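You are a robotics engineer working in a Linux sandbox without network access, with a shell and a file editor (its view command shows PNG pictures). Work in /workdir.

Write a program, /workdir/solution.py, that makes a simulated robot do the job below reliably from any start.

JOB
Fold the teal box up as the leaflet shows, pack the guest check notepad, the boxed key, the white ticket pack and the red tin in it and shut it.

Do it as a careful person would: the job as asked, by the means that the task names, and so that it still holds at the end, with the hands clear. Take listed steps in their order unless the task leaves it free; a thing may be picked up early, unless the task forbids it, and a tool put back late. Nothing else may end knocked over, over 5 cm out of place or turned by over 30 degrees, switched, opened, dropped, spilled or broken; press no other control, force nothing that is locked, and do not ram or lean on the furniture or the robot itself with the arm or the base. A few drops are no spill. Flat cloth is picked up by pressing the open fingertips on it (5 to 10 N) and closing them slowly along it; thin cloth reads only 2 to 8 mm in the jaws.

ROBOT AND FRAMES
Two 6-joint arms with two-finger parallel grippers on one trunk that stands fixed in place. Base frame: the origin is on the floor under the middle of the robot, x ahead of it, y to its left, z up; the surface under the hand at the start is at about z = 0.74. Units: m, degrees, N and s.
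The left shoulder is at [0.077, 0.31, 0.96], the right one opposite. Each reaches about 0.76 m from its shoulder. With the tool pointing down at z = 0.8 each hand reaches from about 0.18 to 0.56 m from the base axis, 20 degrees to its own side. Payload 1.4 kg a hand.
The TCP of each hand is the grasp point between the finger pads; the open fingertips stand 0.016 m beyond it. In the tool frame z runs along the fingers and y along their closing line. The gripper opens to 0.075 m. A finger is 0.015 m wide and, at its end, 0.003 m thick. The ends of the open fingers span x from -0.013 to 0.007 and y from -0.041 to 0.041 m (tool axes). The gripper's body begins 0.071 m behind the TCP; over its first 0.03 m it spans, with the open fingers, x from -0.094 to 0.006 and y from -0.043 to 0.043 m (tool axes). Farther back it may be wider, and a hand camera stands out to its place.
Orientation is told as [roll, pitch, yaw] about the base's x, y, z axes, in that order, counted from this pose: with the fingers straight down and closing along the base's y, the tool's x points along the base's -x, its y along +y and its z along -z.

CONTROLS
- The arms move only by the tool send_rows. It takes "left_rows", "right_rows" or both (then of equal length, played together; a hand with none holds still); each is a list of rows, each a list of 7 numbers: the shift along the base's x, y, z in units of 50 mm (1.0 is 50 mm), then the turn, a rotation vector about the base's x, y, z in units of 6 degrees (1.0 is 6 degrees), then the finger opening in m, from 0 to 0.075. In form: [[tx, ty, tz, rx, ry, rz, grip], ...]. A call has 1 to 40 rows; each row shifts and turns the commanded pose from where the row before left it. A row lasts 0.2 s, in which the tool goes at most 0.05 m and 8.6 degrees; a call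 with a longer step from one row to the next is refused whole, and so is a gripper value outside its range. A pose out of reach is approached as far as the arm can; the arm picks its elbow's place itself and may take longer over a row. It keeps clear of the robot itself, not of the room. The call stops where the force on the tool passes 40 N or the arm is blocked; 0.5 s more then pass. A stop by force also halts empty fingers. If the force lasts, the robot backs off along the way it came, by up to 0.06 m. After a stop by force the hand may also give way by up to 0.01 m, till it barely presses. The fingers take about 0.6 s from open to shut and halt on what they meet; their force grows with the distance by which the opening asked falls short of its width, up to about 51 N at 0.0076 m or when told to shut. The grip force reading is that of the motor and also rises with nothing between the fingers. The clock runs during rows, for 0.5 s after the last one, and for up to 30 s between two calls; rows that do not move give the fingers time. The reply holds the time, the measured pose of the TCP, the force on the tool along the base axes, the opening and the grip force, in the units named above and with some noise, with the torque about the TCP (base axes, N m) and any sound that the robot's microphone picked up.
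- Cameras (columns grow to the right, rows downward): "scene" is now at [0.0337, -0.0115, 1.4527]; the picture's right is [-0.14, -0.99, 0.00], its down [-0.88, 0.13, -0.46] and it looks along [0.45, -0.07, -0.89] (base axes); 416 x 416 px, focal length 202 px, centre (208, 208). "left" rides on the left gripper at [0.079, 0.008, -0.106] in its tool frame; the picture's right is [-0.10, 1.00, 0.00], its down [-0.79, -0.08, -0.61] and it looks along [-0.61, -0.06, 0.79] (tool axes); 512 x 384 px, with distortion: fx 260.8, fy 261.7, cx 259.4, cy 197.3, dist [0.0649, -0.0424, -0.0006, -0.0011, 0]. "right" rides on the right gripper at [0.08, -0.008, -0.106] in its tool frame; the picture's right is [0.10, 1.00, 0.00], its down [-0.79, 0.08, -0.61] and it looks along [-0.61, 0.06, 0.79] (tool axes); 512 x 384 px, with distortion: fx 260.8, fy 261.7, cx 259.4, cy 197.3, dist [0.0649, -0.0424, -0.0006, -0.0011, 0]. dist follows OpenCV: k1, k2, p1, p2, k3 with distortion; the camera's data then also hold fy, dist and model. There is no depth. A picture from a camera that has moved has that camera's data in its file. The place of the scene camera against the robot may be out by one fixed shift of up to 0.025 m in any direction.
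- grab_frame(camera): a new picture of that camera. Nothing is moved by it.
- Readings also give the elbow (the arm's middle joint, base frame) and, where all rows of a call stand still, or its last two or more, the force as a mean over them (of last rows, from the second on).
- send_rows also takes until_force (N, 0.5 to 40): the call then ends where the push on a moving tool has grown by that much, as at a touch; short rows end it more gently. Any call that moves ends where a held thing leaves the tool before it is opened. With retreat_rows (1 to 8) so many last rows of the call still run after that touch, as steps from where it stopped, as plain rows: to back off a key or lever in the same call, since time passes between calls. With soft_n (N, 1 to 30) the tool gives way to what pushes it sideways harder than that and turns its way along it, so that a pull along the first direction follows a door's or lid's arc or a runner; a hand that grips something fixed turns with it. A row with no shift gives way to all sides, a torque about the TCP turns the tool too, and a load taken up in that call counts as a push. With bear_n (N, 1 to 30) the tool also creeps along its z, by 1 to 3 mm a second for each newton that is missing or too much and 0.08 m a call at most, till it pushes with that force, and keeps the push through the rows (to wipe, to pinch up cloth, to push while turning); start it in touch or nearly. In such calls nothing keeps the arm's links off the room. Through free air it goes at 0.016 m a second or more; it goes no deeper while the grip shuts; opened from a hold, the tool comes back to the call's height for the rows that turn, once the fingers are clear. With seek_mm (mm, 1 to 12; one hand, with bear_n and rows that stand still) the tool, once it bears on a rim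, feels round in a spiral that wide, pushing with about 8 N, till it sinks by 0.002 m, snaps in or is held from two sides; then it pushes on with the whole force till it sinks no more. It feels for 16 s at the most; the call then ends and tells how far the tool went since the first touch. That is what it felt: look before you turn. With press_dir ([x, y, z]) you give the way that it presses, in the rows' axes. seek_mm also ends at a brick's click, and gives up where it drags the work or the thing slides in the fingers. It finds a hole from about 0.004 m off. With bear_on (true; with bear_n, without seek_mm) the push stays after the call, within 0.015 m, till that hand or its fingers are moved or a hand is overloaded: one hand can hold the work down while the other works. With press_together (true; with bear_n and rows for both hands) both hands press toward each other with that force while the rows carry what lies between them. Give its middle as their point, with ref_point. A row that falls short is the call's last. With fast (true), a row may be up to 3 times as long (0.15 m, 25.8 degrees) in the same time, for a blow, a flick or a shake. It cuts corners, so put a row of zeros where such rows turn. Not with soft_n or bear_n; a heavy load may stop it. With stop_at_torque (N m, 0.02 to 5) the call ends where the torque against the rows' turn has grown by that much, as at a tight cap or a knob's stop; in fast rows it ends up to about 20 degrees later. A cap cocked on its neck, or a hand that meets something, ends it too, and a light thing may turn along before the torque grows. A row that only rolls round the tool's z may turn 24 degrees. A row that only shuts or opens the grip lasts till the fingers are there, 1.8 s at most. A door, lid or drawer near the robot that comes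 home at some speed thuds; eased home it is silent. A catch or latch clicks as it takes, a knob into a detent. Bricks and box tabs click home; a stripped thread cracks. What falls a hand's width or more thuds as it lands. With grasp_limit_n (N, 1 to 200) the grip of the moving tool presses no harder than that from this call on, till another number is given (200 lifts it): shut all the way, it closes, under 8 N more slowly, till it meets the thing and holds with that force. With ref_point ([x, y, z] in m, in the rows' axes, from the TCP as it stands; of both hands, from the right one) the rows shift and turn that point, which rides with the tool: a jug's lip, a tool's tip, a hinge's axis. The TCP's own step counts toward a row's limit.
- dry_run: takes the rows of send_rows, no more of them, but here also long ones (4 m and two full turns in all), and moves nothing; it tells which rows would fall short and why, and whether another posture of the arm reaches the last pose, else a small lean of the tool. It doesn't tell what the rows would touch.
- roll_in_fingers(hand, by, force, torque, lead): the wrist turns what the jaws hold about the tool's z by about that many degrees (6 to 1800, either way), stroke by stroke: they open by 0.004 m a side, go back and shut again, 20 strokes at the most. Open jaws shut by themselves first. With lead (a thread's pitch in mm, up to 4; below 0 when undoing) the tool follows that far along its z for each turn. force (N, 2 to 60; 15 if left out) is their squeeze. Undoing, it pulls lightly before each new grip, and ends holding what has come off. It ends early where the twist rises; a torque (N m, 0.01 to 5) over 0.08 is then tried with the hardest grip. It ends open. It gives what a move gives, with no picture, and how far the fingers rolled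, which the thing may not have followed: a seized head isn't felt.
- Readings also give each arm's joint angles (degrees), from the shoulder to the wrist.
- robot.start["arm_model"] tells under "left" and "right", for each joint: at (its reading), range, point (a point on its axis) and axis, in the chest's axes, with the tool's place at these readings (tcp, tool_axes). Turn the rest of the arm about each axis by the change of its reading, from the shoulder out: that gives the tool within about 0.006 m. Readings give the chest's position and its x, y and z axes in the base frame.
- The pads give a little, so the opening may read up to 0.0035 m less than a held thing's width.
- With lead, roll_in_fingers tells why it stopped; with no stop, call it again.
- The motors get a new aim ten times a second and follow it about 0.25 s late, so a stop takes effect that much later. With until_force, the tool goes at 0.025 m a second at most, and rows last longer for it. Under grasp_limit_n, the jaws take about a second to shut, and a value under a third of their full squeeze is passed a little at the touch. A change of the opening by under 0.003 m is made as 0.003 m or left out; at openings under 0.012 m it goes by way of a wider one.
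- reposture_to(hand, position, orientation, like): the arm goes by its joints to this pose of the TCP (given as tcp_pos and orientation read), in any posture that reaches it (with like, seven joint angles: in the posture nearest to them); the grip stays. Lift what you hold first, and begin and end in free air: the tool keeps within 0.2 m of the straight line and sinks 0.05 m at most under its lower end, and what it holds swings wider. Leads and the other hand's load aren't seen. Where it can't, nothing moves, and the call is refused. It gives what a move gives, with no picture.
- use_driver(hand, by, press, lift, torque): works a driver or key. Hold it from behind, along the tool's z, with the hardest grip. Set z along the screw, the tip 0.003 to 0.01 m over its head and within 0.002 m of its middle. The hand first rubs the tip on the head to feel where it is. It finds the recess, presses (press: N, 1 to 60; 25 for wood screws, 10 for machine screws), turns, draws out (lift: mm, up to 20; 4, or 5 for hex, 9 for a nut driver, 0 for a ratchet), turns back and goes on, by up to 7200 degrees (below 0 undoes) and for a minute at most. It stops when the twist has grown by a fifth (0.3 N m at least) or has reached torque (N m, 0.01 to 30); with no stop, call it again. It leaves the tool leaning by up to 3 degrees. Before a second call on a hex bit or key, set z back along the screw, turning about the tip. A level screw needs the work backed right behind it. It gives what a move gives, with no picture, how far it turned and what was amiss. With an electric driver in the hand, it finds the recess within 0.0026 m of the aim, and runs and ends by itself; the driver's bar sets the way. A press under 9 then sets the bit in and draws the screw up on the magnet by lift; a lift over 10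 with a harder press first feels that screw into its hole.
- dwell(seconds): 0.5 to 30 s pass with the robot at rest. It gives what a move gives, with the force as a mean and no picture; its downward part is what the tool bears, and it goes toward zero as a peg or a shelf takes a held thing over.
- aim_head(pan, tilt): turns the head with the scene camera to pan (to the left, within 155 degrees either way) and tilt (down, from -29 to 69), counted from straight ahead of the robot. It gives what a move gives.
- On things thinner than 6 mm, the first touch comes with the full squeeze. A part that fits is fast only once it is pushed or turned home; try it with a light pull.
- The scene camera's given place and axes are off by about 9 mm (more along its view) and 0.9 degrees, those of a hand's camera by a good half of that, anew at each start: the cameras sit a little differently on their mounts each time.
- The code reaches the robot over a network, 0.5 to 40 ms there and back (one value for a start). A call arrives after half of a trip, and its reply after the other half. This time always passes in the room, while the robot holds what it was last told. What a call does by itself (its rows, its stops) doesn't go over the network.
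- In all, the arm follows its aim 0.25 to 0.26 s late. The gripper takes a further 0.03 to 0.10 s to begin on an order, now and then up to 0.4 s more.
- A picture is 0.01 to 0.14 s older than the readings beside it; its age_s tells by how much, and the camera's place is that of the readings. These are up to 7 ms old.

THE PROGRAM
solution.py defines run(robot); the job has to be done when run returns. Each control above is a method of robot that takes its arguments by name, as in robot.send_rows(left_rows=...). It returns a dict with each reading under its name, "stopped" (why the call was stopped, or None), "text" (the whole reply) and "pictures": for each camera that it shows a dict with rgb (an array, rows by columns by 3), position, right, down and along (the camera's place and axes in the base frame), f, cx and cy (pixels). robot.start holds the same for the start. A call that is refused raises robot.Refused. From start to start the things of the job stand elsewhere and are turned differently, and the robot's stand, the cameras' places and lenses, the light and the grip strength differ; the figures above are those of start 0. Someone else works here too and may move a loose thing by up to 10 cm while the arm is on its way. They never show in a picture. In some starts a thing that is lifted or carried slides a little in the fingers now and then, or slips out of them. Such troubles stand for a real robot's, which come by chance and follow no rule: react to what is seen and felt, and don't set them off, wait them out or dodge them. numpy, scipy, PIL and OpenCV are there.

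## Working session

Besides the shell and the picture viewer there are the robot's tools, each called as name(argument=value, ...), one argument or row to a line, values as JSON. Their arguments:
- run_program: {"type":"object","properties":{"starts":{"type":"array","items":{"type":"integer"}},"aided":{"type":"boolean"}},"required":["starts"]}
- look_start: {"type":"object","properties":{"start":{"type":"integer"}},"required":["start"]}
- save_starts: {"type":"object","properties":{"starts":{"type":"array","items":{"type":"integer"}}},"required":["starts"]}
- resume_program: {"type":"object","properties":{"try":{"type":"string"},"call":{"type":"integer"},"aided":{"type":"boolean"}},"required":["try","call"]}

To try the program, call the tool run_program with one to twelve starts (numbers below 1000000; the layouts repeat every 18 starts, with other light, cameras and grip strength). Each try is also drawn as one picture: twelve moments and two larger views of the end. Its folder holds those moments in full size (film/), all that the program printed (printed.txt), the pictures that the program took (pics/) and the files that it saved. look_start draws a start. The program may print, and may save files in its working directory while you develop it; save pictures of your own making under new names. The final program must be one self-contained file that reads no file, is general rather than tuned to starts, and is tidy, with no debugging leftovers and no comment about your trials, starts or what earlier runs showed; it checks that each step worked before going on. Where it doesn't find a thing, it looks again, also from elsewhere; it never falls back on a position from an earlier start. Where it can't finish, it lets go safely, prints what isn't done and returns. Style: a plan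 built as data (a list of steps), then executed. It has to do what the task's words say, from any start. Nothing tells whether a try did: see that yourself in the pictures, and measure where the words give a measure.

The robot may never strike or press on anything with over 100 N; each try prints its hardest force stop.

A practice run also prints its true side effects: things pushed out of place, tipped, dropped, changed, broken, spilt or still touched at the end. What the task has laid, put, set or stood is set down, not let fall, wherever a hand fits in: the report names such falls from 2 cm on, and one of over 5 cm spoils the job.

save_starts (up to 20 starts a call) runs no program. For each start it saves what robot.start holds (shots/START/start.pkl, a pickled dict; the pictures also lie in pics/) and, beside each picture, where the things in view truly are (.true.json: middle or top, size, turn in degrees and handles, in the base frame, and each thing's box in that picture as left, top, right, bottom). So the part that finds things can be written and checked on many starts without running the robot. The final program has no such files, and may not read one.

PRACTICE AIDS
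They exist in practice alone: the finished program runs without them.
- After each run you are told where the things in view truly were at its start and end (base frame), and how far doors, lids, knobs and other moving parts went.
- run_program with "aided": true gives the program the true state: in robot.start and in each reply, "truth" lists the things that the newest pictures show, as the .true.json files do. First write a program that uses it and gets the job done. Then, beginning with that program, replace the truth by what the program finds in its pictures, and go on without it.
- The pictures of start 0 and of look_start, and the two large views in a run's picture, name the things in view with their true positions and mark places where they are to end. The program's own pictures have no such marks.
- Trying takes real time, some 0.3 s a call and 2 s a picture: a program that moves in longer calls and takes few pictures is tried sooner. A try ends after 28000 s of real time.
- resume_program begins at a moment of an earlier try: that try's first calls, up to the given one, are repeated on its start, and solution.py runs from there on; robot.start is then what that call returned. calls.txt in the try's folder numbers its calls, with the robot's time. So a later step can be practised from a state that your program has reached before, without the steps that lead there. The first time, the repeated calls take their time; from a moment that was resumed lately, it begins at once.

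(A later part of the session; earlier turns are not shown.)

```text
truly, at the start (base frame, m): teal box middle [0.486, -0.332, 0.741], turned 38.0 degrees; guest check notepad middle [0.552, 0.13, 0.748], turned -171.0 degrees; teal box inside top [0.485, -0.331, 0.742], turned 38.0 degrees; boxed key middle [0.4, 0.094, 0.748], turned 91.0 degrees; white ticket pack middle [0.681, 0.037, 0.748], turned -118.0 degrees; red tin middle [0.519, 0.012, 0.748], turned -148.0 degrees; teal box lid middle [0.363, -0.174, 0.741], turned to 0.0 degrees (shut 90.0, open 0.0); teal box left lid wing middle [0.267, -0.244, 0.741], turned to 0.0 degrees (shut 90.0, open 0.0); teal box back wall middle [0.423, -0.252, 0.741], turned to -0.0 degrees (shut 90.0, open 0.0); teal box lid flap middle [0.305, -0.099, 0.741], turned to 0.0 degrees (shut 90.0, open 0.0); teal box left back ear middle [0.322, -0.331, 0.741], turned to 0.0 degrees (shut 90.0, open 0.0); teal box right lid wing middle [0.454, -0.098, 0.741], turned to 0.0 degrees (shut 90.0, open 0.0); teal box right back ear middle [0.525, -0.173, 0.741], turned to 0.0 degrees (shut 90.0, open 0.0); teal box left side middle [0.384, -0.411, 0.741], turned to 0.0 degrees (shut 90.0, open 0.0); teal box right side middle [0.587, -0.253, 0.741], turned to -0.0 degrees (shut 90.0, open 0.0); teal box front wall middle [0.549, -0.413, 0.741], turned to -0.0 degrees (shut 90.0, open 0.0)
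truly, at the end (base frame, m): red tin middle [0.461, -0.282, 0.766], turned -22.0 degrees; teal box left lid wing middle [0.377, -0.339, 0.774], turned to 96.5 degrees (shut 90.0, open 0.0); teal box left side middle [0.371, -0.343, 0.769], turned to 89.3 degrees (shut 90.0, open 0.0); teal box wall top middle [0.488, -0.387, 0.796], turned to 87.5 degrees (shut 90.0, open 0.0); teal box lid middle [0.468, -0.311, 0.796], turned to 92.5 degrees (shut 90.0, open 0.0); teal box lid flap middle [0.486, -0.381, 0.772], turned to 87.4 degrees (shut 90.0, open 0.0); teal box inner wall middle [0.487, -0.384, 0.769], turned to 91.7 degrees (shut 90.0, open 0.0); teal box front wall middle [0.489, -0.389, 0.769], turned to 89.5 degrees (shut 90.0, open 0.0); teal box back wall middle [0.45, -0.244, 0.769], turned to 87.9 degrees (shut 90.0, open 0.0); short divider middle [0.416, -0.675, 0.755], turned -90.0 degrees; short divider middle [0.45, -0.675, 0.755], turned -90.0 degrees; divider rest middle [0.45, -0.675, 0.746], turned -90.0 degrees; long divider middle [0.484, -0.675, 0.755], turned -90.0 degrees; teal box right side middle [0.567, -0.291, 0.769], turned to 89.3 degrees (shut 90.0, open 0.0)
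truly, parts that move: teal box lid turns from 90 (shut) to 0 (open) degrees: 0 at the start, -1.9 to 92.5 on the way, 92.5 at the end; teal box left lid wing turns from 90 (shut) to 0 (open) degrees: 0 at the start, 0 to 162.4 on the way, 96.5 at the end; teal box back wall turns from 90 (shut) to 0 (open) degrees: -0 at the start, -1 to 90.4 on the way, 87.9 at the end; teal box lid flap turns from 90 (shut) to 0 (open) degrees: 0 at the start, 0 to 105.6 on the way, 87.4 at the end; teal box left back ear turns from 90 (shut) to 0 (open) degrees: 0 at the start, -22.6 to 153.3 on the way, 89.2 at the end; teal box right lid wing turns from 90 (shut) to 0 (open) degrees: 0 at the start, 0 to 159.4 on the way, 95.1 at the end; teal box right back ear turns from 90 (shut) to 0 (open) degrees: 0 at the start, -9.6 to 151 on the way, 90 at the end; teal box left side turns from 90 (shut) to 0 (open) degrees: 0 at the start, 0 to 147.2 on the way, 89.3 at the end
The box is folded, packed and shut.

start 3034: the program ran to its end; ended at 1288 s after 753 calls; force stops 0; side effects: none; picture: runs/110_start3034/film.png
truly, at the start (base frame, m): teal box middle [0.37, -0.303, 0.741], turned 23.0 degrees; guest check notepad middle [0.447, 0.144, 0.748], turned -171.0 degrees; teal box inside top [0.37, -0.302, 0.742], turned 23.0 degrees; boxed key middle [0.303, 0.177, 0.748], turned -86.0 degrees; white ticket pack middle [0.551, 0.187, 0.748], turned 117.0 degrees; red tin middle [0.227, 0.114, 0.748], turned -7.0 degrees; teal box lid middle [0.293, -0.118, 0.741], turned to -0.0 degrees (shut 90.0, open 0.0); teal box back wall middle [0.331, -0.208, 0.741], turned to -0.0 degrees (shut 90.0, open 0.0); teal box right lid wing middle [0.401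, -0.068, 0.741], turned to 0.0 degrees (shut 90.0, open 0.0); teal box lid flap middle [0.256, -0.03, 0.741], turned to -0.0 degrees (shut 90.0, open 0.0); teal box left lid wing middle [0.182, -0.16, 0.741], turned to 0.0 degrees (shut 90.0, open 0.0); teal box right back ear middle [0.45, -0.16, 0.741], turned to 0.0 degrees (shut 90.0, open 0.0); teal box left back ear middle [0.213, -0.259, 0.741], turned to 0.0 degrees (shut 90.0, open 0.0); teal box right side middle [0.489, -0.253, 0.741], turned to 0.0 degrees (shut 90.0, open 0.0); teal box left side middle [0.252, -0.352, 0.741], turned to 0.0 degrees (shut 90.0, open 0.0); teal box front wall middle [0.41, -0.397, 0.741], turned to -0.0 degrees (shut 90.0, open 0.0)
truly, at the end (base frame, m): teal box middle [0.406, -0.311, 0.741], turned 24.0 degrees; boxed key middle [0.41, -0.334, 0.75], turned -156.0 degrees; teal box left lid wing middle [0.318, -0.35, 0.772], turned to 92.7 degrees (shut 90.0, open 0.0); teal box left side middle [0.314, -0.353, 0.769], turned to 89.4 degrees (shut 90.0, open 0.0); teal box wall top middle [0.436, -0.378, 0.796], turned to 88.2 degrees (shut 90.0, open 0.0); short divider middle [0.266, -0.625, 0.755], turned -90.0 degrees; teal box lid middle [0.404, -0.307, 0.794], turned to 92.6 degrees (shut 90.0, open 0.0); short divider middle [0.3, -0.625, 0.755], turned -90.0 degrees; teal box inner wall middle [0.435, -0.375, 0.769], turned to 91.0 degrees (shut 90.0, open 0.0); teal box front wall middle [0.437, -0.38, 0.769], turned to 89.5 degrees (shut 90.0, open 0.0); teal box lid flap middle [0.433, -0.372, 0.768], turned to 87.5 degrees (shut 90.0, open 0.0); long divider middle [0.334, -0.625, 0.755], turned -90.0 degrees; divider rest middle [0.3, -0.625, 0.746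], turned -90.0 degrees; teal box back wall middle [0.375, -0.243, 0.769], turned to 89.1 degrees (shut 90.0, open 0.0); keepsake box lid middle [0.47, -0.608, 0.756], turned -90.0 degrees; teal box right lid wing middle [0.493, -0.271, 0.772], turned to 94.9 degrees (shut 90.0, open 0.0)
truly, parts that move: teal box lid turns from 90 (shut) to 0 (open) degrees: -0 at the start, -2.8 to 92.6 on the way, 92.6 at the end; teal box back wall turns from 90 (shut) to 0 (open) degrees: -0 at the start, -1 to 90.4 on the way, 89.1 at the end; teal box right lid wing turns from 90 (shut) to 0 (open) degrees: 0 at the start, 0 to 159.5 on the way, 94.9 at the end; teal box lid flap turns from 90 (shut) to 0 (open) degrees: -0 at the start, -0.1 to 113.8 on the way, 87.5 at the end; teal box left lid wing turns from 90 (shut) to 0 (open) degrees: 0 at the start, 0 to 156.7 on the way, 92.7 at the end; teal box right back ear turns from 90 (shut) to 0 (open) degrees: 0 at the start, -19.6 to 152.2 on the way, 89.6 at the end; teal box left back ear turns from 90 (shut) to 0 (open) degrees: 0 at the start, -9.5 to 152.2 on the way, 83.2 at the end; teal box right side turns from 90 (shut) to 0 (open) degrees: 0 at the start, 0 to 146.2 on the way, 89.4 at the end
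The box is folded, packed and shut.

start 3035: the program ran to its end; ended at 1201 s after 670 calls; force stops 0; side effects: none; picture: runs/110_start3035/film.png
truly, at the start (base frame, m): teal box middle [0.461, -0.283, 0.741], turned 1.0 degrees; guest check notepad middle [0.45, 0.146, 0.748], turned 33.0 degrees; teal box inside top [0.461, -0.282, 0.742], turned 1.0 degrees; boxed key middle [0.331, 0.182, 0.748], turned -72.0 degrees; white ticket pack middle [0.654, 0.215, 0.748], turned 34.0 degrees; red tin middle [0.549, 0.235, 0.748], turned -85.0 degrees; teal box left back ear middle [0.331, -0.183, 0.741], turned to 0.0 degrees (shut 90.0, open 0.0); teal box left lid wing middle [0.339, -0.08, 0.741], turned to 0.0 degrees (shut 90.0, open 0.0); teal box back wall middle [0.46, -0.181, 0.741], turned to -0.0 degrees (shut 90.0, open 0.0); teal box lid middle [0.458, -0.082, 0.741], turned to 0.0 degrees (shut 90.0, open 0.0); teal box left side middle [0.333, -0.285, 0.741], turned to 0.0 degrees (shut 90.0, open 0.0); teal box lid flap middle [0.456, 0.012, 0.741], turned to -0.0 degrees (shut 90.0, open 0.0); teal box right back ear middle [0.588, -0.179, 0.741], turned to 0.0 degrees (shut 90.0, open 0.0); teal box right lid wing middle [0.577, -0.076, 0.741], turned to 0.0 degrees (shut 90.0, open 0.0); teal box left front ear middle [0.335, -0.386, 0.741], turned to -0.0 degrees (shut 90.0, open 0.0); teal box front wall middle [0.463, -0.385, 0.741], turned to -0.0 degrees (shut 90.0, open 0.0)
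truly, at the end (base frame, m): red tin middle [0.42, -0.31, 0.766], turned 45.0 degrees; teal box left lid wing middle [0.349, -0.379, 0.774], turned to 96.5 degrees (shut 90.0, open 0.0); teal box left side middle [0.344, -0.383, 0.769], turned to 89.3 degrees (shut 90.0, open 0.0); teal box lid middle [0.434, -0.336, 0.796], turned to 91.8 degrees (shut 90.0, open 0.0); teal box wall top middle [0.467, -0.406, 0.796], turned to 87.5 degrees (shut 90.0, open 0.0); short divider middle [0.366, -0.625, 0.755], turned -90.0 degrees; teal box inner wall middle [0.465, -0.403, 0.769], turned to 91.7 degrees (shut 90.0, open 0.0); teal box front wall middle [0.468, -0.408, 0.769], turned to 89.5 degrees (shut 90.0, open 0.0); teal box back wall middle [0.404, -0.272, 0.769], turned to 88.5 degrees (shut 90.0, open 0.0); short divider middle [0.4, -0.625, 0.755], turned -90.0 degrees; divider rest middle [0.4, -0.625, 0.746], turned -90.0 degrees; long divider middle [0.434, -0.625, 0.755], turned -90.0 degrees; teal box right side middle [0.527, -0.297, 0.769], turned to 89.3 degrees (shut 90.0, open 0.0); keepsake box lid middle [0.57, -0.608, 0.756], turned -90.0 degrees
truly, parts that move: teal box left back ear turns from 90 (shut) to 0 (open) degrees: 0 at the start, -9.3 to 152.9 on the way, 90 at the end; teal box left lid wing turns from 90 (shut) to 0 (open) degrees: 0 at the start, 0 to 162.5 on the way, 96.5 at the end; teal box back wall turns from 90 (shut) to 0 (open) degrees: -0 at the start, -0.9 to 90.4 on the way, 88.5 at the end; teal box lid turns from 90 (shut) to 0 (open) degrees: 0 at the start, -1.8 to 91.8 on the way, 91.8 at the end; teal box left side turns from 90 (shut) to 0 (open) degrees: 0 at the start, 0 to 142.4 on the way, 89.3 at the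 end; teal box lid flap turns from 90 (shut) to 0 (open) degrees: -0 at the start, -0 to 115.9 on the way, 88.2 at the end; teal box right back ear turns from 90 (shut) to 0 (open) degrees: 0 at the start, -14.5 to 149.9 on the way, 90 at the end; teal box right lid wing turns from 90 (shut) to 0 (open) degrees: 0 at the start, 0 to 158.1 on the way, 92.6 at the end
The box is folded, packed and shut.
```

```bash
cd /workdir && cp solution.py old/final110.py && cat tmp/ends.py; ls runs/110_start3024 runs/110_start3024/film; ls runs/110_start3024/pics | tail -12; tail -60 runs/110_start3024/calls.txt | cut -c1-150
```

```text
import sys,pickle,glob,cv2,numpy as np
tiles=[]
for d in sorted(sum((glob.glob(f'/workdir/runs/{p}*') for p in sys.argv[1:]),[])):
    L=pickle.load(open(d+'/log.pkl','rb'))
    a=[r for r in L if r['control']=='grab_frame' and 'spot' in r['stack']][-1]
    b=[r for r in L if r['control']=='grab_frame' and r['args']['camera']=='scene'][-1]
    A=cv2.resize(list(a['pictures'].values())[0]['rgb'][:290,60:450],(260,194),interpolation=cv2.INTER_AREA)
    B=cv2.resize(b['pictures']['scene']['rgb'][120:290,100:340],(274,194))
    t=np.ascontiguousarray(np.hstack([A,B])); cv2.putText(t,d.split('start')[1],(2,14),0,.5,(255,0,255),2); tiles.append(t)
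while len(tiles)%3: tiles.append(0*tiles[0])
cv2.imwrite('/workdir/tmp/a.png',np.vstack([np.hstack(tiles[i:i+3]) for i in range(0,len(tiles),3)])[...,::-1])
runs/110_start3024:
calls.txt
film
film.png
pics
printed.txt
solution.py

runs/110_start3024/film:
00_0s.png
01_179s.png
02_416s.png
03_613s.png
04_770s.png
05_882s.png
06_970s.png
07_999s.png
08_1045s.png
09_1056s.png
10_1113s.png
11_1188s.png
692_scene.json
692_scene.png
693_right.json
693_right.png
695_scene.json
695_scene.png
696_right.json
696_right.png
716_scene.json
716_scene.png
717_right.json
717_right.png
627 1056.1 s grab_frame
628 1056.3 s grab_frame
629 1056.5 s grab_frame
630 1063.2 s send_rows
631 1063.2 s grab_frame
632 1064.0 s send_rows
633 1064.9 s send_rows
634 1066.4 s send_rows
635 1068.5 s send_rows
636 1071.0 s send_rows
637 1072.0 s send_rows
638 1073.7 s send_rows
639 1074.8 s send_rows
640 1076.5 s send_rows
641 1076.5 s grab_frame
642 1080.7 s send_rows
643 1086.0 s send_rows
644 1086.0 s grab_frame
645 1086.8 s send_rows
646 1087.7 s send_rows
647 1089.2 s send_rows
648 1091.5 s send_rows
649 1097.1 s send_rows
650 1097.1 s grab_frame
651 1097.1 s grab_frame
652 1098.7 s send_rows
653 1099.6 s send_rows
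654 1101.3 s send_rows
655 1102.5 s send_rows
656 1104.2 s send_rows
657 1104.2 s grab_frame
658 1107.2 s send_rows
659 1107.2 s grab_frame
660 1112.7 s send_rows
661 1112.7 s grab_frame
662 1112.7 s grab_frame
663 1120.7 s send_rows
664 1120.8 s grab_frame
665 1120.8 s grab_frame
666 1129.0 s send_rows
667 1130.3 s send_rows
668 1131.7 s send_rows
669 1133.0 s send_rows
670 1134.3 s send_rows
671 1136.1 s send_rows
672 1137.4 s send_rows
673 1138.8 s send_rows
674 1140.1 s send_rows
675 1141.4 s send_rows
676 1142.7 s send_rows
677 1144.6 s send_rows
678 1146.6 s send_rows
679 1162.1 s dwell
680 1164.8 s send_rows
681 1165.5 s send_rows
682 1172.9 s send_rows
683 1183.4 s dwell
684 1183.5 s grab_frame
685 1183.5 s grab_frame
686 1188.2 s send_rows
```

```bash
cd /workdir && cat > tmp/fends.py <<'P'
import sys,glob,cv2,numpy as np,os
# packed tray (last hand picture before the shut step) and last head picture, from the pics folder of final builds
tiles=[]
for d in sorted(sum((glob.glob(f'/workdir/runs/{p}*') for p in sys.argv[1:]),[])):
    P=sorted(glob.glob(d+'/pics/*.png'),key=lambda f:int(os.path.basename(f).split('_')[0]))
    kinds=[os.path.basename(f).split('_')[1][:-4] for f in P]
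    nums=[int(os.path.basename(f).split('_')[0]) for f in P]
    # a hand picture that is not preceded at once by a head picture is a look at a thing
    k=[i for i in range(1,len(P)) if kinds[i]!='scene' and not (kinds[i-1]=='scene' and nums[i]-nums[i-1]==1)][-1]
    b=[i for i in range(len(P)) if kinds[i]=='scene'][-1]
    A=cv2.resize(cv2.imread(P[k])[:290,60:450],(260,194),interpolation=cv2.INTER_AREA)
    B=cv2.resize(cv2.imread(P[b])[120:290,100:340],(274,194))
    t=np.ascontiguousarray(np.hstack([A,B])); cv2.putText(t,d.split('start')[1],(2,14),0,.5,(255,0,255),2); tiles.append(t)
while len(tiles)%3: tiles.append(0*tiles[0])
cv2.imwrite('/workdir/tmp/a.png',np.vstack([np.hstack(tiles[i:i+3]) for i in range(0,len(tiles),3)]))
P
python3 tmp/fends.py 110_; cat runs/110_*/printed.txt | sort | uniq -c
```

```text
     12 The box is folded, packed and shut.
```

View /workdir/tmp/a.png

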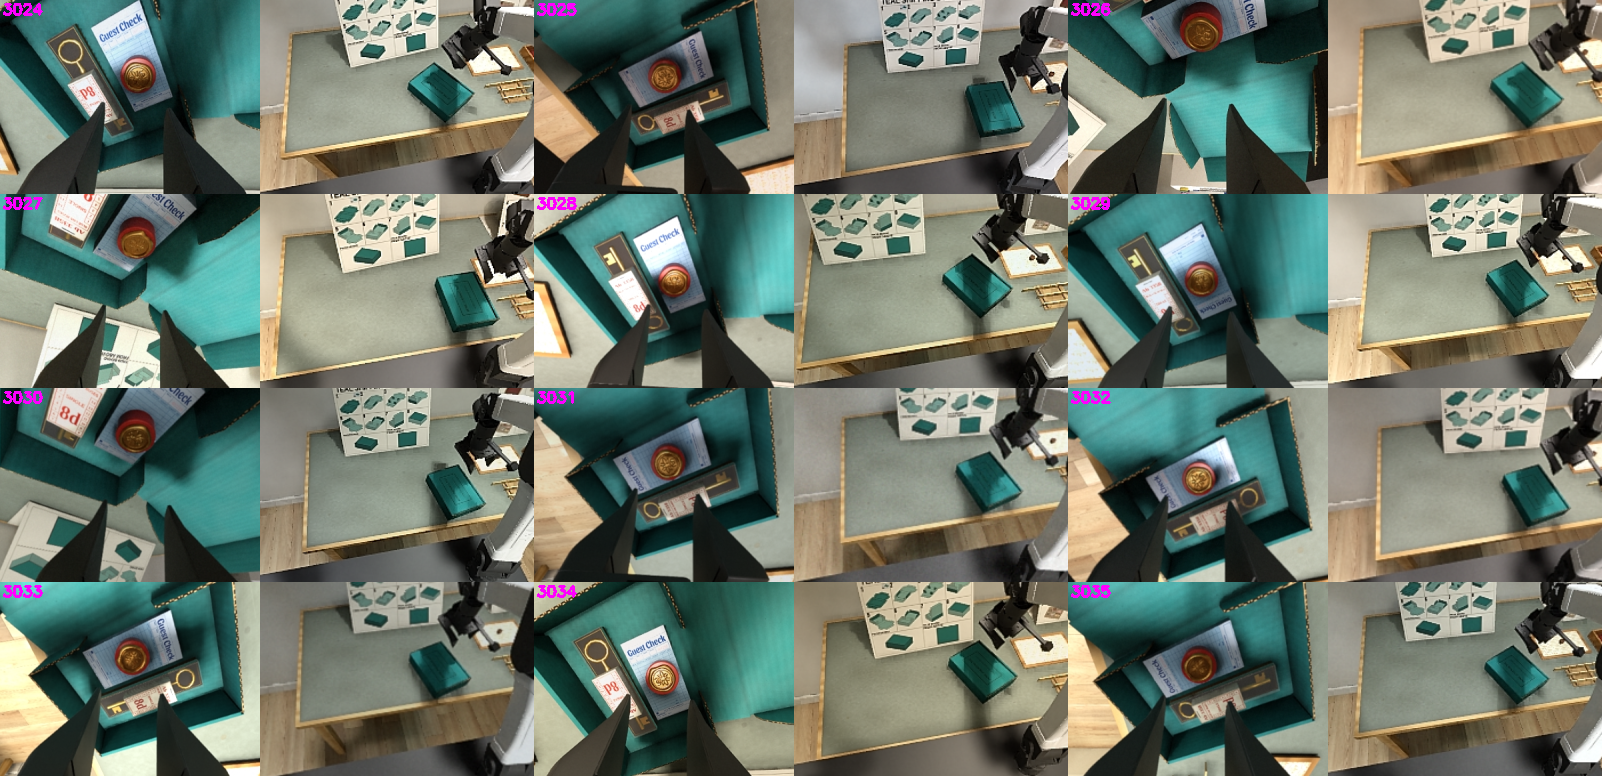

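```bash
cd /workdir && for s in 3026 3027 3028 3029; do echo == $s; grep -n -B3 -A1 reposture runs/110_start$s/calls.txt | cut -c1-60 | tr '\n' ';'; echo; ls runs/110_start$s/film | tr '\n' ' '; echo; done; ls runs/110_start3026/pics | grep png | sort -n | tail -22 | tr '\n' ' '
```

```text
== 3026
343-343 608.1 s send_rows;344-344 609.8 s send_rows;345-345 611.1 s send_rows;346:346 611.9 s reposture_to;347-347 614.2 s send_rows;--;407-407 708.6 s send_rows;408-408 709.7 s send_rows;409-409 711.7 s send_rows;410:410 712.4 s reposture_to;411-411 713.1 s send_rows;412-412 714.0 s send_rows;413:413 714.8 s reposture_to;414-414 720.3 s send_rows;--;496-496 848.0 s send_rows;497-497 849.3 s send_rows;498-498 851.3 s send_rows;499:499 852.0 s reposture_to;500-500 853.2 s send_rows;
00_0s.png 01_166s.png 02_497s.png 03_685s.png 04_845s.png 05_1034s.png 06_1089s.png 07_1119s.png 08_1172s.png 09_1183s.png 10_1261s.png 11_1330s.png 
== 3027
326-326 572.2 s send_rows;327-327 573.4 s send_rows;328-328 575.0 s send_rows;329:329 575.8 s reposture_to;330-330 578.1 s send_rows;331-331 580.1 s send_rows;332:332 580.8 s reposture_to;333-333 583.0 s send_rows;--;444-444 767.0 s send_rows;445-445 768.3 s send_rows;446-446 769.5 s send_rows;447:447 770.3 s reposture_to;448-448 772.4 s send_rows;
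00_0s.png 01_189s.png 02_437s.png 03_620s.png 04_774s.png 05_912s.png 06_1037s.png 07_1050s.png 08_1079s.png 09_1134s.png 10_1165s.png 11_1239s.png 
== 3028
179-179 290.3 s send_rows;180-180 291.2 s send_rows;181-181 292.4 s send_rows;182:182 293.2 s reposture_to;183-183 295.3 s send_rows;--;435-435 716.9 s send_rows;436-436 718.0 s send_rows;437-437 719.8 s send_rows;438:438 720.5 s reposture_to;439-439 721.6 s send_rows;
00_0s.png 01_175s.png 02_364s.png 03_650s.png 04_807s.png 05_923s.png 06_1062s.png 07_1091s.png 08_1103s.png 09_1177s.png 10_1236s.png 11_1316s.png 
== 3029
421-421 740.8 s send_rows;422-422 742.2 s send_rows;423-423 743.0 s send_rows;424:424 743.8 s reposture_to;425-425 745.7 s send_rows;--;604-604 1045.9 s grab_frame;605-605 1046.8 s send_rows;606-606 1047.7 s send_rows;607:607 1048.5 s reposture_to;608-608 1050.8 s send_rows;
00_0s.png 01_191s.png 02_449s.png 03_704s.png 04_808s.png 05_957s.png 06_1058s.png 07_1070s.png 08_1126s.png 09_1176s.png 10_1246s.png 11_1327s.png 
705_right.png 711_scene.png 712_right.png 718_right.png 720_scene.png 721_scene.png 722_scene.png 723_scene.png 725_left.png 732_scene.png 733_scene.png 735_right.png 741_scene.png 742_right.png 748_right.png 750_scene.png 752_scene.png 753_right.png 755_scene.png 756_right.png 775_scene.png 776_right.png 
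```

View /workdir/runs/110_start3026/film.png

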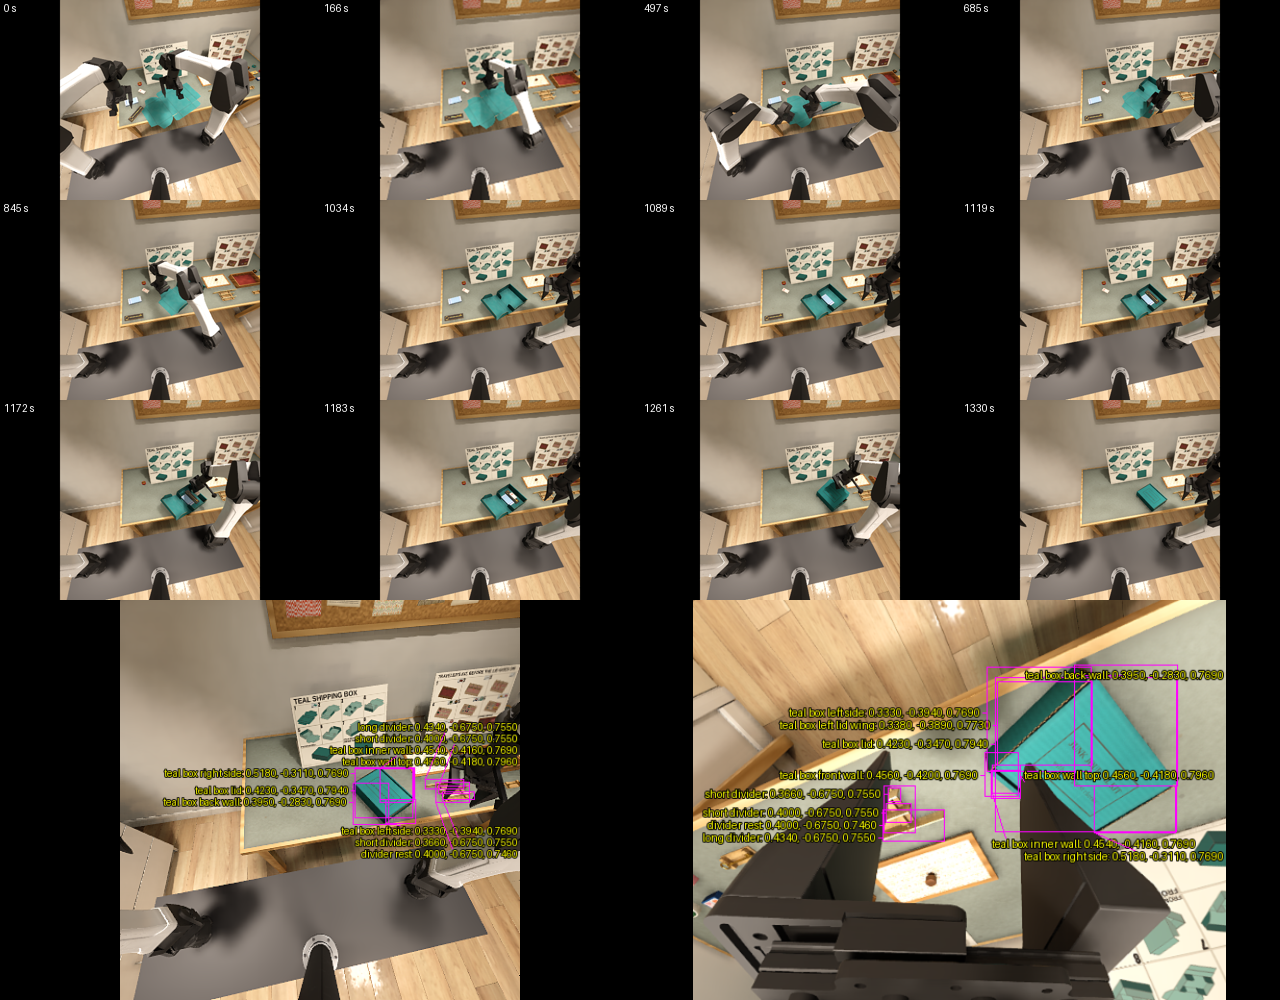

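```bash
cd /workdir && sed -n 585,625p runs/110_start3029/calls.txt | tr '\n' ';'; echo; ls runs/110_start3029/pics | grep png | sort -n | awk -F_ '$1>615 && $1<675' | tr '\n' ' '; cat tmp/pics.py
```

```text
585 1007.5 s send_rows;586 1009.1 s send_rows;587 1010.8 s send_rows;588 1010.9 s grab_frame;589 1010.9 s grab_frame;590 1017.7 s send_rows;591 1017.7 s grab_frame;592 1018.0 s grab_frame;593 1024.2 s send_rows;594 1024.3 s grab_frame;595 1025.1 s send_rows;596 1026.0 s send_rows;597 1027.6 s send_rows;598 1032.5 s send_rows;599 1034.0 s send_rows;600 1038.0 s send_rows;601 1038.0 s grab_frame;602 1038.3 s grab_frame;603 1045.9 s send_rows;604 1045.9 s grab_frame;605 1046.8 s send_rows;606 1047.7 s send_rows;607 1048.5 s reposture_to;608 1050.8 s send_rows;609 1053.0 s send_rows;610 1058.3 s send_rows;611 1058.3 s grab_frame;612 1058.4 s grab_frame;613 1060.1 s send_rows;614 1061.1 s send_rows;615 1062.8 s send_rows;616 1064.0 s send_rows;617 1065.7 s send_rows;618 1065.7 s grab_frame;619 1068.9 s send_rows;620 1069.0 s grab_frame;621 1069.2 s grab_frame;622 1069.5 s grab_frame;623 1069.8 s grab_frame;624 1074.6 s send_rows;625 1074.7 s grab_frame;
618_scene.png 619_right.png 621_scene.png 622_scene.png 624_left.png 631_scene.png 632_scene.png 634_right.png 641_scene.png 642_right.png 648_right.png 650_scene.png 651_scene.png 652_scene.png 653_scene.png 655_left.png 665_left.png 668_right.png 674_scene.png import sys,glob,cv2,numpy as np
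sys.path.insert(0,'tmp')
from lib import sheet
run=sys.argv[1]; sc=float(sys.argv[2]); ims=[]
for a in sys.argv[3:]:
    f=glob.glob(f'runs/{run}/pics/{int(a):03d}_*.png')[0]
    im=cv2.imread(f)[:,:,::-1].copy(); im=cv2.resize(im,None,fx=sc,fy=sc,interpolation=cv2.INTER_AREA if sc<1 else cv2.INTER_CUBIC)
    cv2.putText(im,f.split('/')[-1][:-4],(3,14),0,.5,(255,0,255),2); ims.append(im)
sheet(ims,min(len(ims),max(1,int(1560//(512*sc)))))
```

```bash
cd /workdir && python3 tmp/pics.py 110_start3029 1 624 632 634 642 648 650
```

```text
(no output)
```

View /workdir/tmp/a.png

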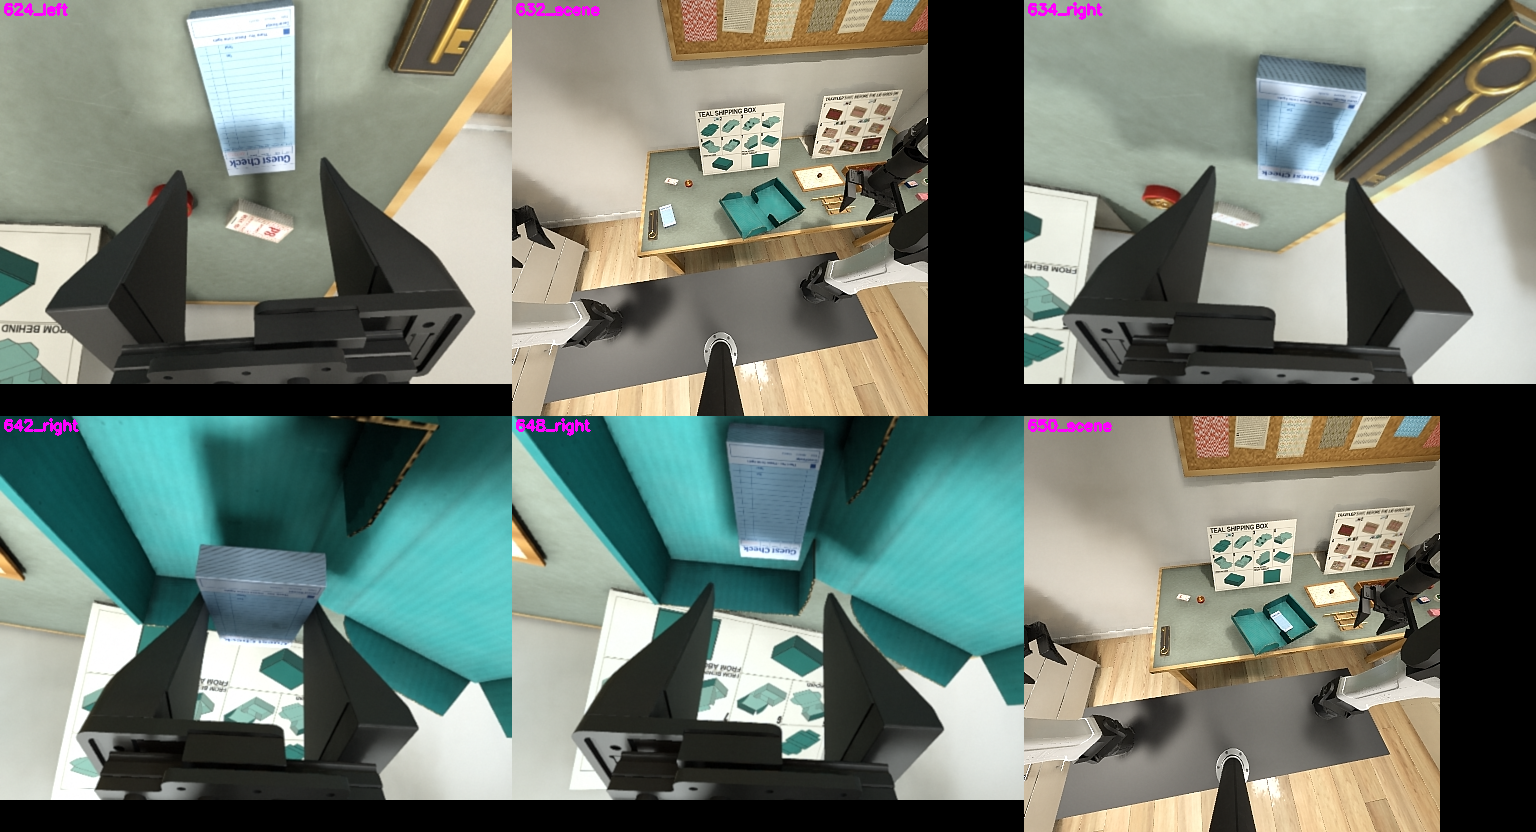

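run_program(
  starts=[3036,3037,3038,3039,3040,3041,3042,3043,3044,3045,3046,3047],
  aided=false,
)

```text
start 3036: the program ran to its end; ended at 1238 s after 694 calls; force stops 1, the hardest at 40 N; side effects: none; picture: runs/111_start3036/film.png
truly, at the start (base frame, m): teal box middle [0.342, -0.277, 0.741], turned -9.0 degrees; guest check notepad middle [0.563, 0.017, 0.748], turned -119.0 degrees; teal box inside top [0.342, -0.276, 0.742], turned -9.0 degrees; boxed key middle [0.247, 0.076, 0.748], turned -99.0 degrees; white ticket pack middle [0.398, 0.131, 0.748], turned 80.0 degrees; red tin middle [0.239, -0.055, 0.75], turned -145.0 degrees; teal box back wall middle [0.359, -0.177, 0.741], turned to -0.0 degrees (shut 90.0, open 0.0); teal box right side middle [0.469, -0.299, 0.741], turned to -0.0 degrees (shut 90.0, open 0.0); teal box left side middle [0.215, -0.256, 0.741], turned to 0.0 degrees (shut 90.0, open 0.0); teal box front wall middle [0.325, -0.378, 0.741], turned to -0.0 degrees (shut 90.0, open 0.0); teal box right back ear middle [0.485, -0.198, 0.741], turned to 0.0 degrees (shut 90.0, open 0.0); teal box left back ear middle [0.232, -0.156, 0.741], turned to 0.0 degrees (shut 90.0, open 0.0); teal box lid middle [0.375, -0.079, 0.741], turned to 0.0 degrees (shut 90.0, open 0.0); teal box wall top middle [0.32, -0.408, 0.741], turned to -0.0 degrees (shut 90.0, open 0.0); teal box right front ear middle [0.452, -0.399, 0.741], turned to -0.0 degrees (shut 90.0, open 0.0); teal box left front ear middle [0.199, -0.356, 0.741], turned to -0.0 degrees (shut 90.0, open 0.0)
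truly, at the end (base frame, m): teal box middle [0.398, -0.365, 0.741], turned 20.0 degrees; guest check notepad middle [0.39, -0.332, 0.75], turned 110.0 degrees; teal box inside top [0.398, -0.364, 0.742], turned 20.0 degrees; boxed key middle [0.415, -0.382, 0.75], turned -158.0 degrees; teal box left lid wing middle [0.307, -0.395, 0.773], turned to 93.7 degrees (shut 90.0, open 0.0); teal box left side middle [0.303, -0.399, 0.769], turned to 89.4 degrees (shut 90.0, open 0.0); teal box wall top middle [0.423, -0.433, 0.796], turned to 87.5 degrees (shut 90.0, open 0.0); teal box lid middle [0.396, -0.36, 0.794], turned to 93.3 degrees (shut 90.0, open 0.0); teal box lid flap middle [0.421, -0.427, 0.769], turned to 86.6 degrees (shut 90.0, open 0.0); teal box inner wall middle [0.422, -0.43, 0.769], turned to 91.8 degrees (shut 90.0, open 0.0); teal box front wall middle [0.424, -0.435, 0.769], turned to 89.5 degrees (shut 90.0, open 0.0); teal box back wall middle [0.373, -0.294, 0.769], turned to 87.9 degrees (shut 90.0, open 0.0); teal box right front ear middle [0.49, -0.409, 0.769], turned to 89.6 degrees (shut 90.0, open 0.0); teal box right back ear middle [0.441, -0.272, 0.769], turned to 89.6 degrees (shut 90.0, open 0.0); teal box right lid wing middle [0.489, -0.33, 0.773], turned to 91.5 degrees (shut 90.0, open 0.0); short divider middle [0.266, -0.725, 0.755], turned -90.0 degrees
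truly, parts that move: teal box back wall turns from 90 (shut) to 0 (open) degrees: -0 at the start, -1.4 to 90.4 on the way, 87.9 at the end; teal box right side turns from 90 (shut) to 0 (open) degrees: -0 at the start, -0 to 146.8 on the way, 89.4 at the end; teal box left side turns from 90 (shut) to 0 (open) degrees: 0 at the start, 0 to 142.7 on the way, 89.4 at the end; teal box front wall turns from 90 (shut) to 0 (open) degrees: -0 at the start, -0.2 to 90.5 on the way, 89.5 at the end; teal box right back ear turns from 90 (shut) to 0 (open) degrees: 0 at the start, -21.3 to 152.1 on the way, 89.6 at the end; teal box left back ear turns from 90 (shut) to 0 (open) degrees: 0 at the start, -10 to 152.6 on the way, 88.9 at the end; teal box lid turns from 90 (shut) to 0 (open) degrees: 0 at the start, -2.2 to 93.3 on the way, 93.3 at the end; teal box wall top turns from 90 (shut) to 0 (open) degrees: -0 at the start, -0.5 to 89.2 on the way, 87.5 at the end
The box is folded, packed and shut.

start 3037: the program ran to its end; ended at 1175 s after 672 calls; force stops 0; side effects: none; picture: runs/111_start3037/film.png
truly, at the start (base frame, m): teal box middle [0.405, -0.343, 0.741], turned 3.0 degrees; guest check notepad middle [0.367, 0.122, 0.748], turned 31.0 degrees; teal box inside top [0.405, -0.342, 0.742], turned 3.0 degrees; boxed key middle [0.257, 0.08, 0.748], turned -89.0 degrees; white ticket pack middle [0.46, 0.024, 0.748], turned -9.0 degrees; red tin middle [0.505, 0.14, 0.748], turned 125.0 degrees; teal box left back ear middle [0.272, -0.248, 0.741], turned to 0.0 degrees (shut 90.0, open 0.0); teal box back wall middle [0.4, -0.241, 0.741], turned to -0.0 degrees (shut 90.0, open 0.0); teal box left lid wing middle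 [0.277, -0.144, 0.741], turned to 0.0 degrees (shut 90.0, open 0.0); teal box lid middle [0.396, -0.142, 0.741], turned to 0.0 degrees (shut 90.0, open 0.0); teal box left side middle [0.277, -0.349, 0.741], turned to 0.0 degrees (shut 90.0, open 0.0); teal box lid flap middle [0.391, -0.048, 0.741], turned to -0.0 degrees (shut 90.0, open 0.0); teal box right back ear middle [0.528, -0.236, 0.741], turned to 0.0 degrees (shut 90.0, open 0.0); teal box right lid wing middle [0.514, -0.133, 0.741], turned to 0.0 degrees (shut 90.0, open 0.0); teal box left front ear middle [0.282, -0.45, 0.741], turned to -0.0 degrees (shut 90.0, open 0.0); teal box right side middle [0.534, -0.337, 0.741], turned to 0.0 degrees (shut 90.0, open 0.0)
truly, at the end (base frame, m): red tin middle [0.336, -0.361, 0.766], turned -40.0 degrees; teal box wall top middle [0.341, -0.467, 0.796], turned to 86.9 degrees (shut 90.0, open 0.0); teal box left lid wing middle [0.244, -0.394, 0.775], turned to 94.3 degrees (shut 90.0, open 0.0); teal box lid middle [0.34, -0.389, 0.796], turned to 92.1 degrees (shut 90.0, open 0.0); teal box left side middle [0.239, -0.396, 0.769], turned to 89.3 degrees (shut 90.0, open 0.0); teal box lid flap middle [0.341, -0.461, 0.773], turned to 87.8 degrees (shut 90.0, open 0.0); teal box inner wall middle [0.341, -0.464, 0.769], turned to 92.3 degrees (shut 90.0, open 0.0); teal box front wall middle [0.341, -0.47, 0.769], turned to 89.5 degrees (shut 90.0, open 0.0); teal box back wall middle [0.339, -0.319, 0.769], turned to 87.8 degrees (shut 90.0, open 0.0); teal box right lid wing middle [0.437, -0.391, 0.775], turned to 91.9 degrees (shut 90.0, open 0.0); teal box right side middle [0.442, -0.393, 0.769], turned to 89.3 degrees (shut 90.0, open 0.0);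 short divider middle [0.266, -0.725, 0.755], turned -90.0 degrees; short divider middle [0.3, -0.725, 0.755], turned -90.0 degrees; long divider middle [0.334, -0.725, 0.755], turned -90.0 degrees; divider rest middle [0.3, -0.725, 0.746], turned -90.0 degrees; keepsake box lid middle [0.47, -0.708, 0.756], turned -90.0 degrees
truly, parts that move: teal box left back ear turns from 90 (shut) to 0 (open) degrees: 0 at the start, -8.2 to 152.2 on the way, 89.5 at the end; teal box back wall turns from 90 (shut) to 0 (open) degrees: -0 at the start, -0.6 to 90.4 on the way, 87.8 at the end; teal box left lid wing turns from 90 (shut) to 0 (open) degrees: 0 at the start, 0 to 159.3 on the way, 94.3 at the end; teal box lid turns from 90 (shut) to 0 (open) degrees: 0 at the start, -2.6 to 92.1 on the way, 92.1 at the end; teal box left side turns from 90 (shut) to 0 (open) degrees: 0 at the start, 0 to 141.9 on the way, 89.3 at the end; teal box lid flap turns from 90 (shut) to 0 (open) degrees: -0 at the start, -0.1 to 112.2 on the way, 87.8 at the end; teal box right back ear turns from 90 (shut) to 0 (open) degrees: 0 at the start, -12.7 to 150.3 on the way, 82.3 at the end; teal box right lid wing turns from 90 (shut) to 0 (open) degrees: 0 at the start, 0 to 157.1 on the way, 91.9 at the end
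The box is folded, packed and shut.

start 3038: the program ran to its end; ended at 1128 s after 649 calls; force stops 0; side effects: none; picture: runs/111_start3038/film.png
truly, at the start (base frame, m): teal box middle [0.384, -0.247, 0.741], turned 1.0 degrees; guest check notepad middle [0.373, 0.163, 0.748], turned -19.0 degrees; teal box inside top [0.384, -0.246, 0.742], turned 1.0 degrees; boxed key middle [0.369, 0.265, 0.748], turned 173.0 degrees; white ticket pack middle [0.54, 0.109, 0.748], turned -123.0 degrees; red tin middle [0.462, 0.166, 0.748], turned 98.0 degrees; teal box left back ear middle [0.254, -0.147, 0.741], turned to 0.0 degrees (shut 90.0, open 0.0); teal box back wall middle [0.383, -0.145, 0.741], turned to -0.0 degrees (shut 90.0, open 0.0); teal box left lid wing middle [0.262, -0.044, 0.741], turned to 0.0 degrees (shut 90.0, open 0.0); teal box lid middle [0.381, -0.046, 0.741], turned to 0.0 degrees (shut 90.0, open 0.0); teal box left side middle [0.256, -0.249, 0.741], turned to 0.0 degrees (shut 90.0, open 0.0); teal box lid flap middle [0.38, 0.048, 0.741], turned to -0.0 degrees (shut 90.0, open 0.0); teal box right back ear middle [0.511, -0.143, 0.741], turned to 0.0 degrees (shut 90.0, open 0.0); teal box right lid wing middle [0.5, -0.041, 0.741], turned to 0.0 degrees (shut 90.0, open 0.0); teal box left front ear middle [0.257, -0.35, 0.741], turned to -0.0 degrees (shut 90.0, open 0.0); teal box right side middle [0.513, -0.245, 0.741], turned to 0.0 degrees (shut 90.0, open 0.0)
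truly, at the end (base frame, m): white ticket pack middle [0.428, -0.35, 0.766], turned 115.0 degrees; teal box left lid wing middle [0.328, -0.367, 0.773], turned to 91.2 degrees (shut 90.0, open 0.0); teal box left side middle [0.325, -0.371, 0.769], turned to 89.4 degrees (shut 90.0, open 0.0); teal box wall top middle [0.448, -0.394, 0.796], turned to 87.9 degrees (shut 90.0, open 0.0); teal box lid middle [0.415, -0.323, 0.795], turned to 93.1 degrees (shut 90.0, open 0.0); short divider middle [0.266, -0.625, 0.755], turned -90.0 degrees; short divider middle [0.3, -0.625, 0.755], turned -90.0 degrees; teal box lid flap middle [0.445, -0.388, 0.77], turned to 86.8 degrees (shut 90.0, open 0.0); teal box inner wall middle [0.447, -0.392, 0.769], turned to 91.3 degrees (shut 90.0, open 0.0); teal box front wall middle [0.449, -0.396, 0.769], turned to 89.5 degrees (shut 90.0, open 0.0); long divider middle [0.334, -0.625, 0.755], turned -90.0 degrees; divider rest middle [0.3, -0.625, 0.746], turned -90.0 degrees; teal box back wall middle [0.386, -0.26, 0.769], turned to 87.9 degrees (shut 90.0, open 0.0); keepsake box lid middle [0.47, -0.608, 0.756], turned -90.0 degrees; teal box right lid wing middle [0.503, -0.286, 0.773], turned to 95.7 degrees (shut 90.0, open 0.0); teal box right side middle [0.509, -0.286, 0.769], turned to 89.4 degrees (shut 90.0, open 0.0)
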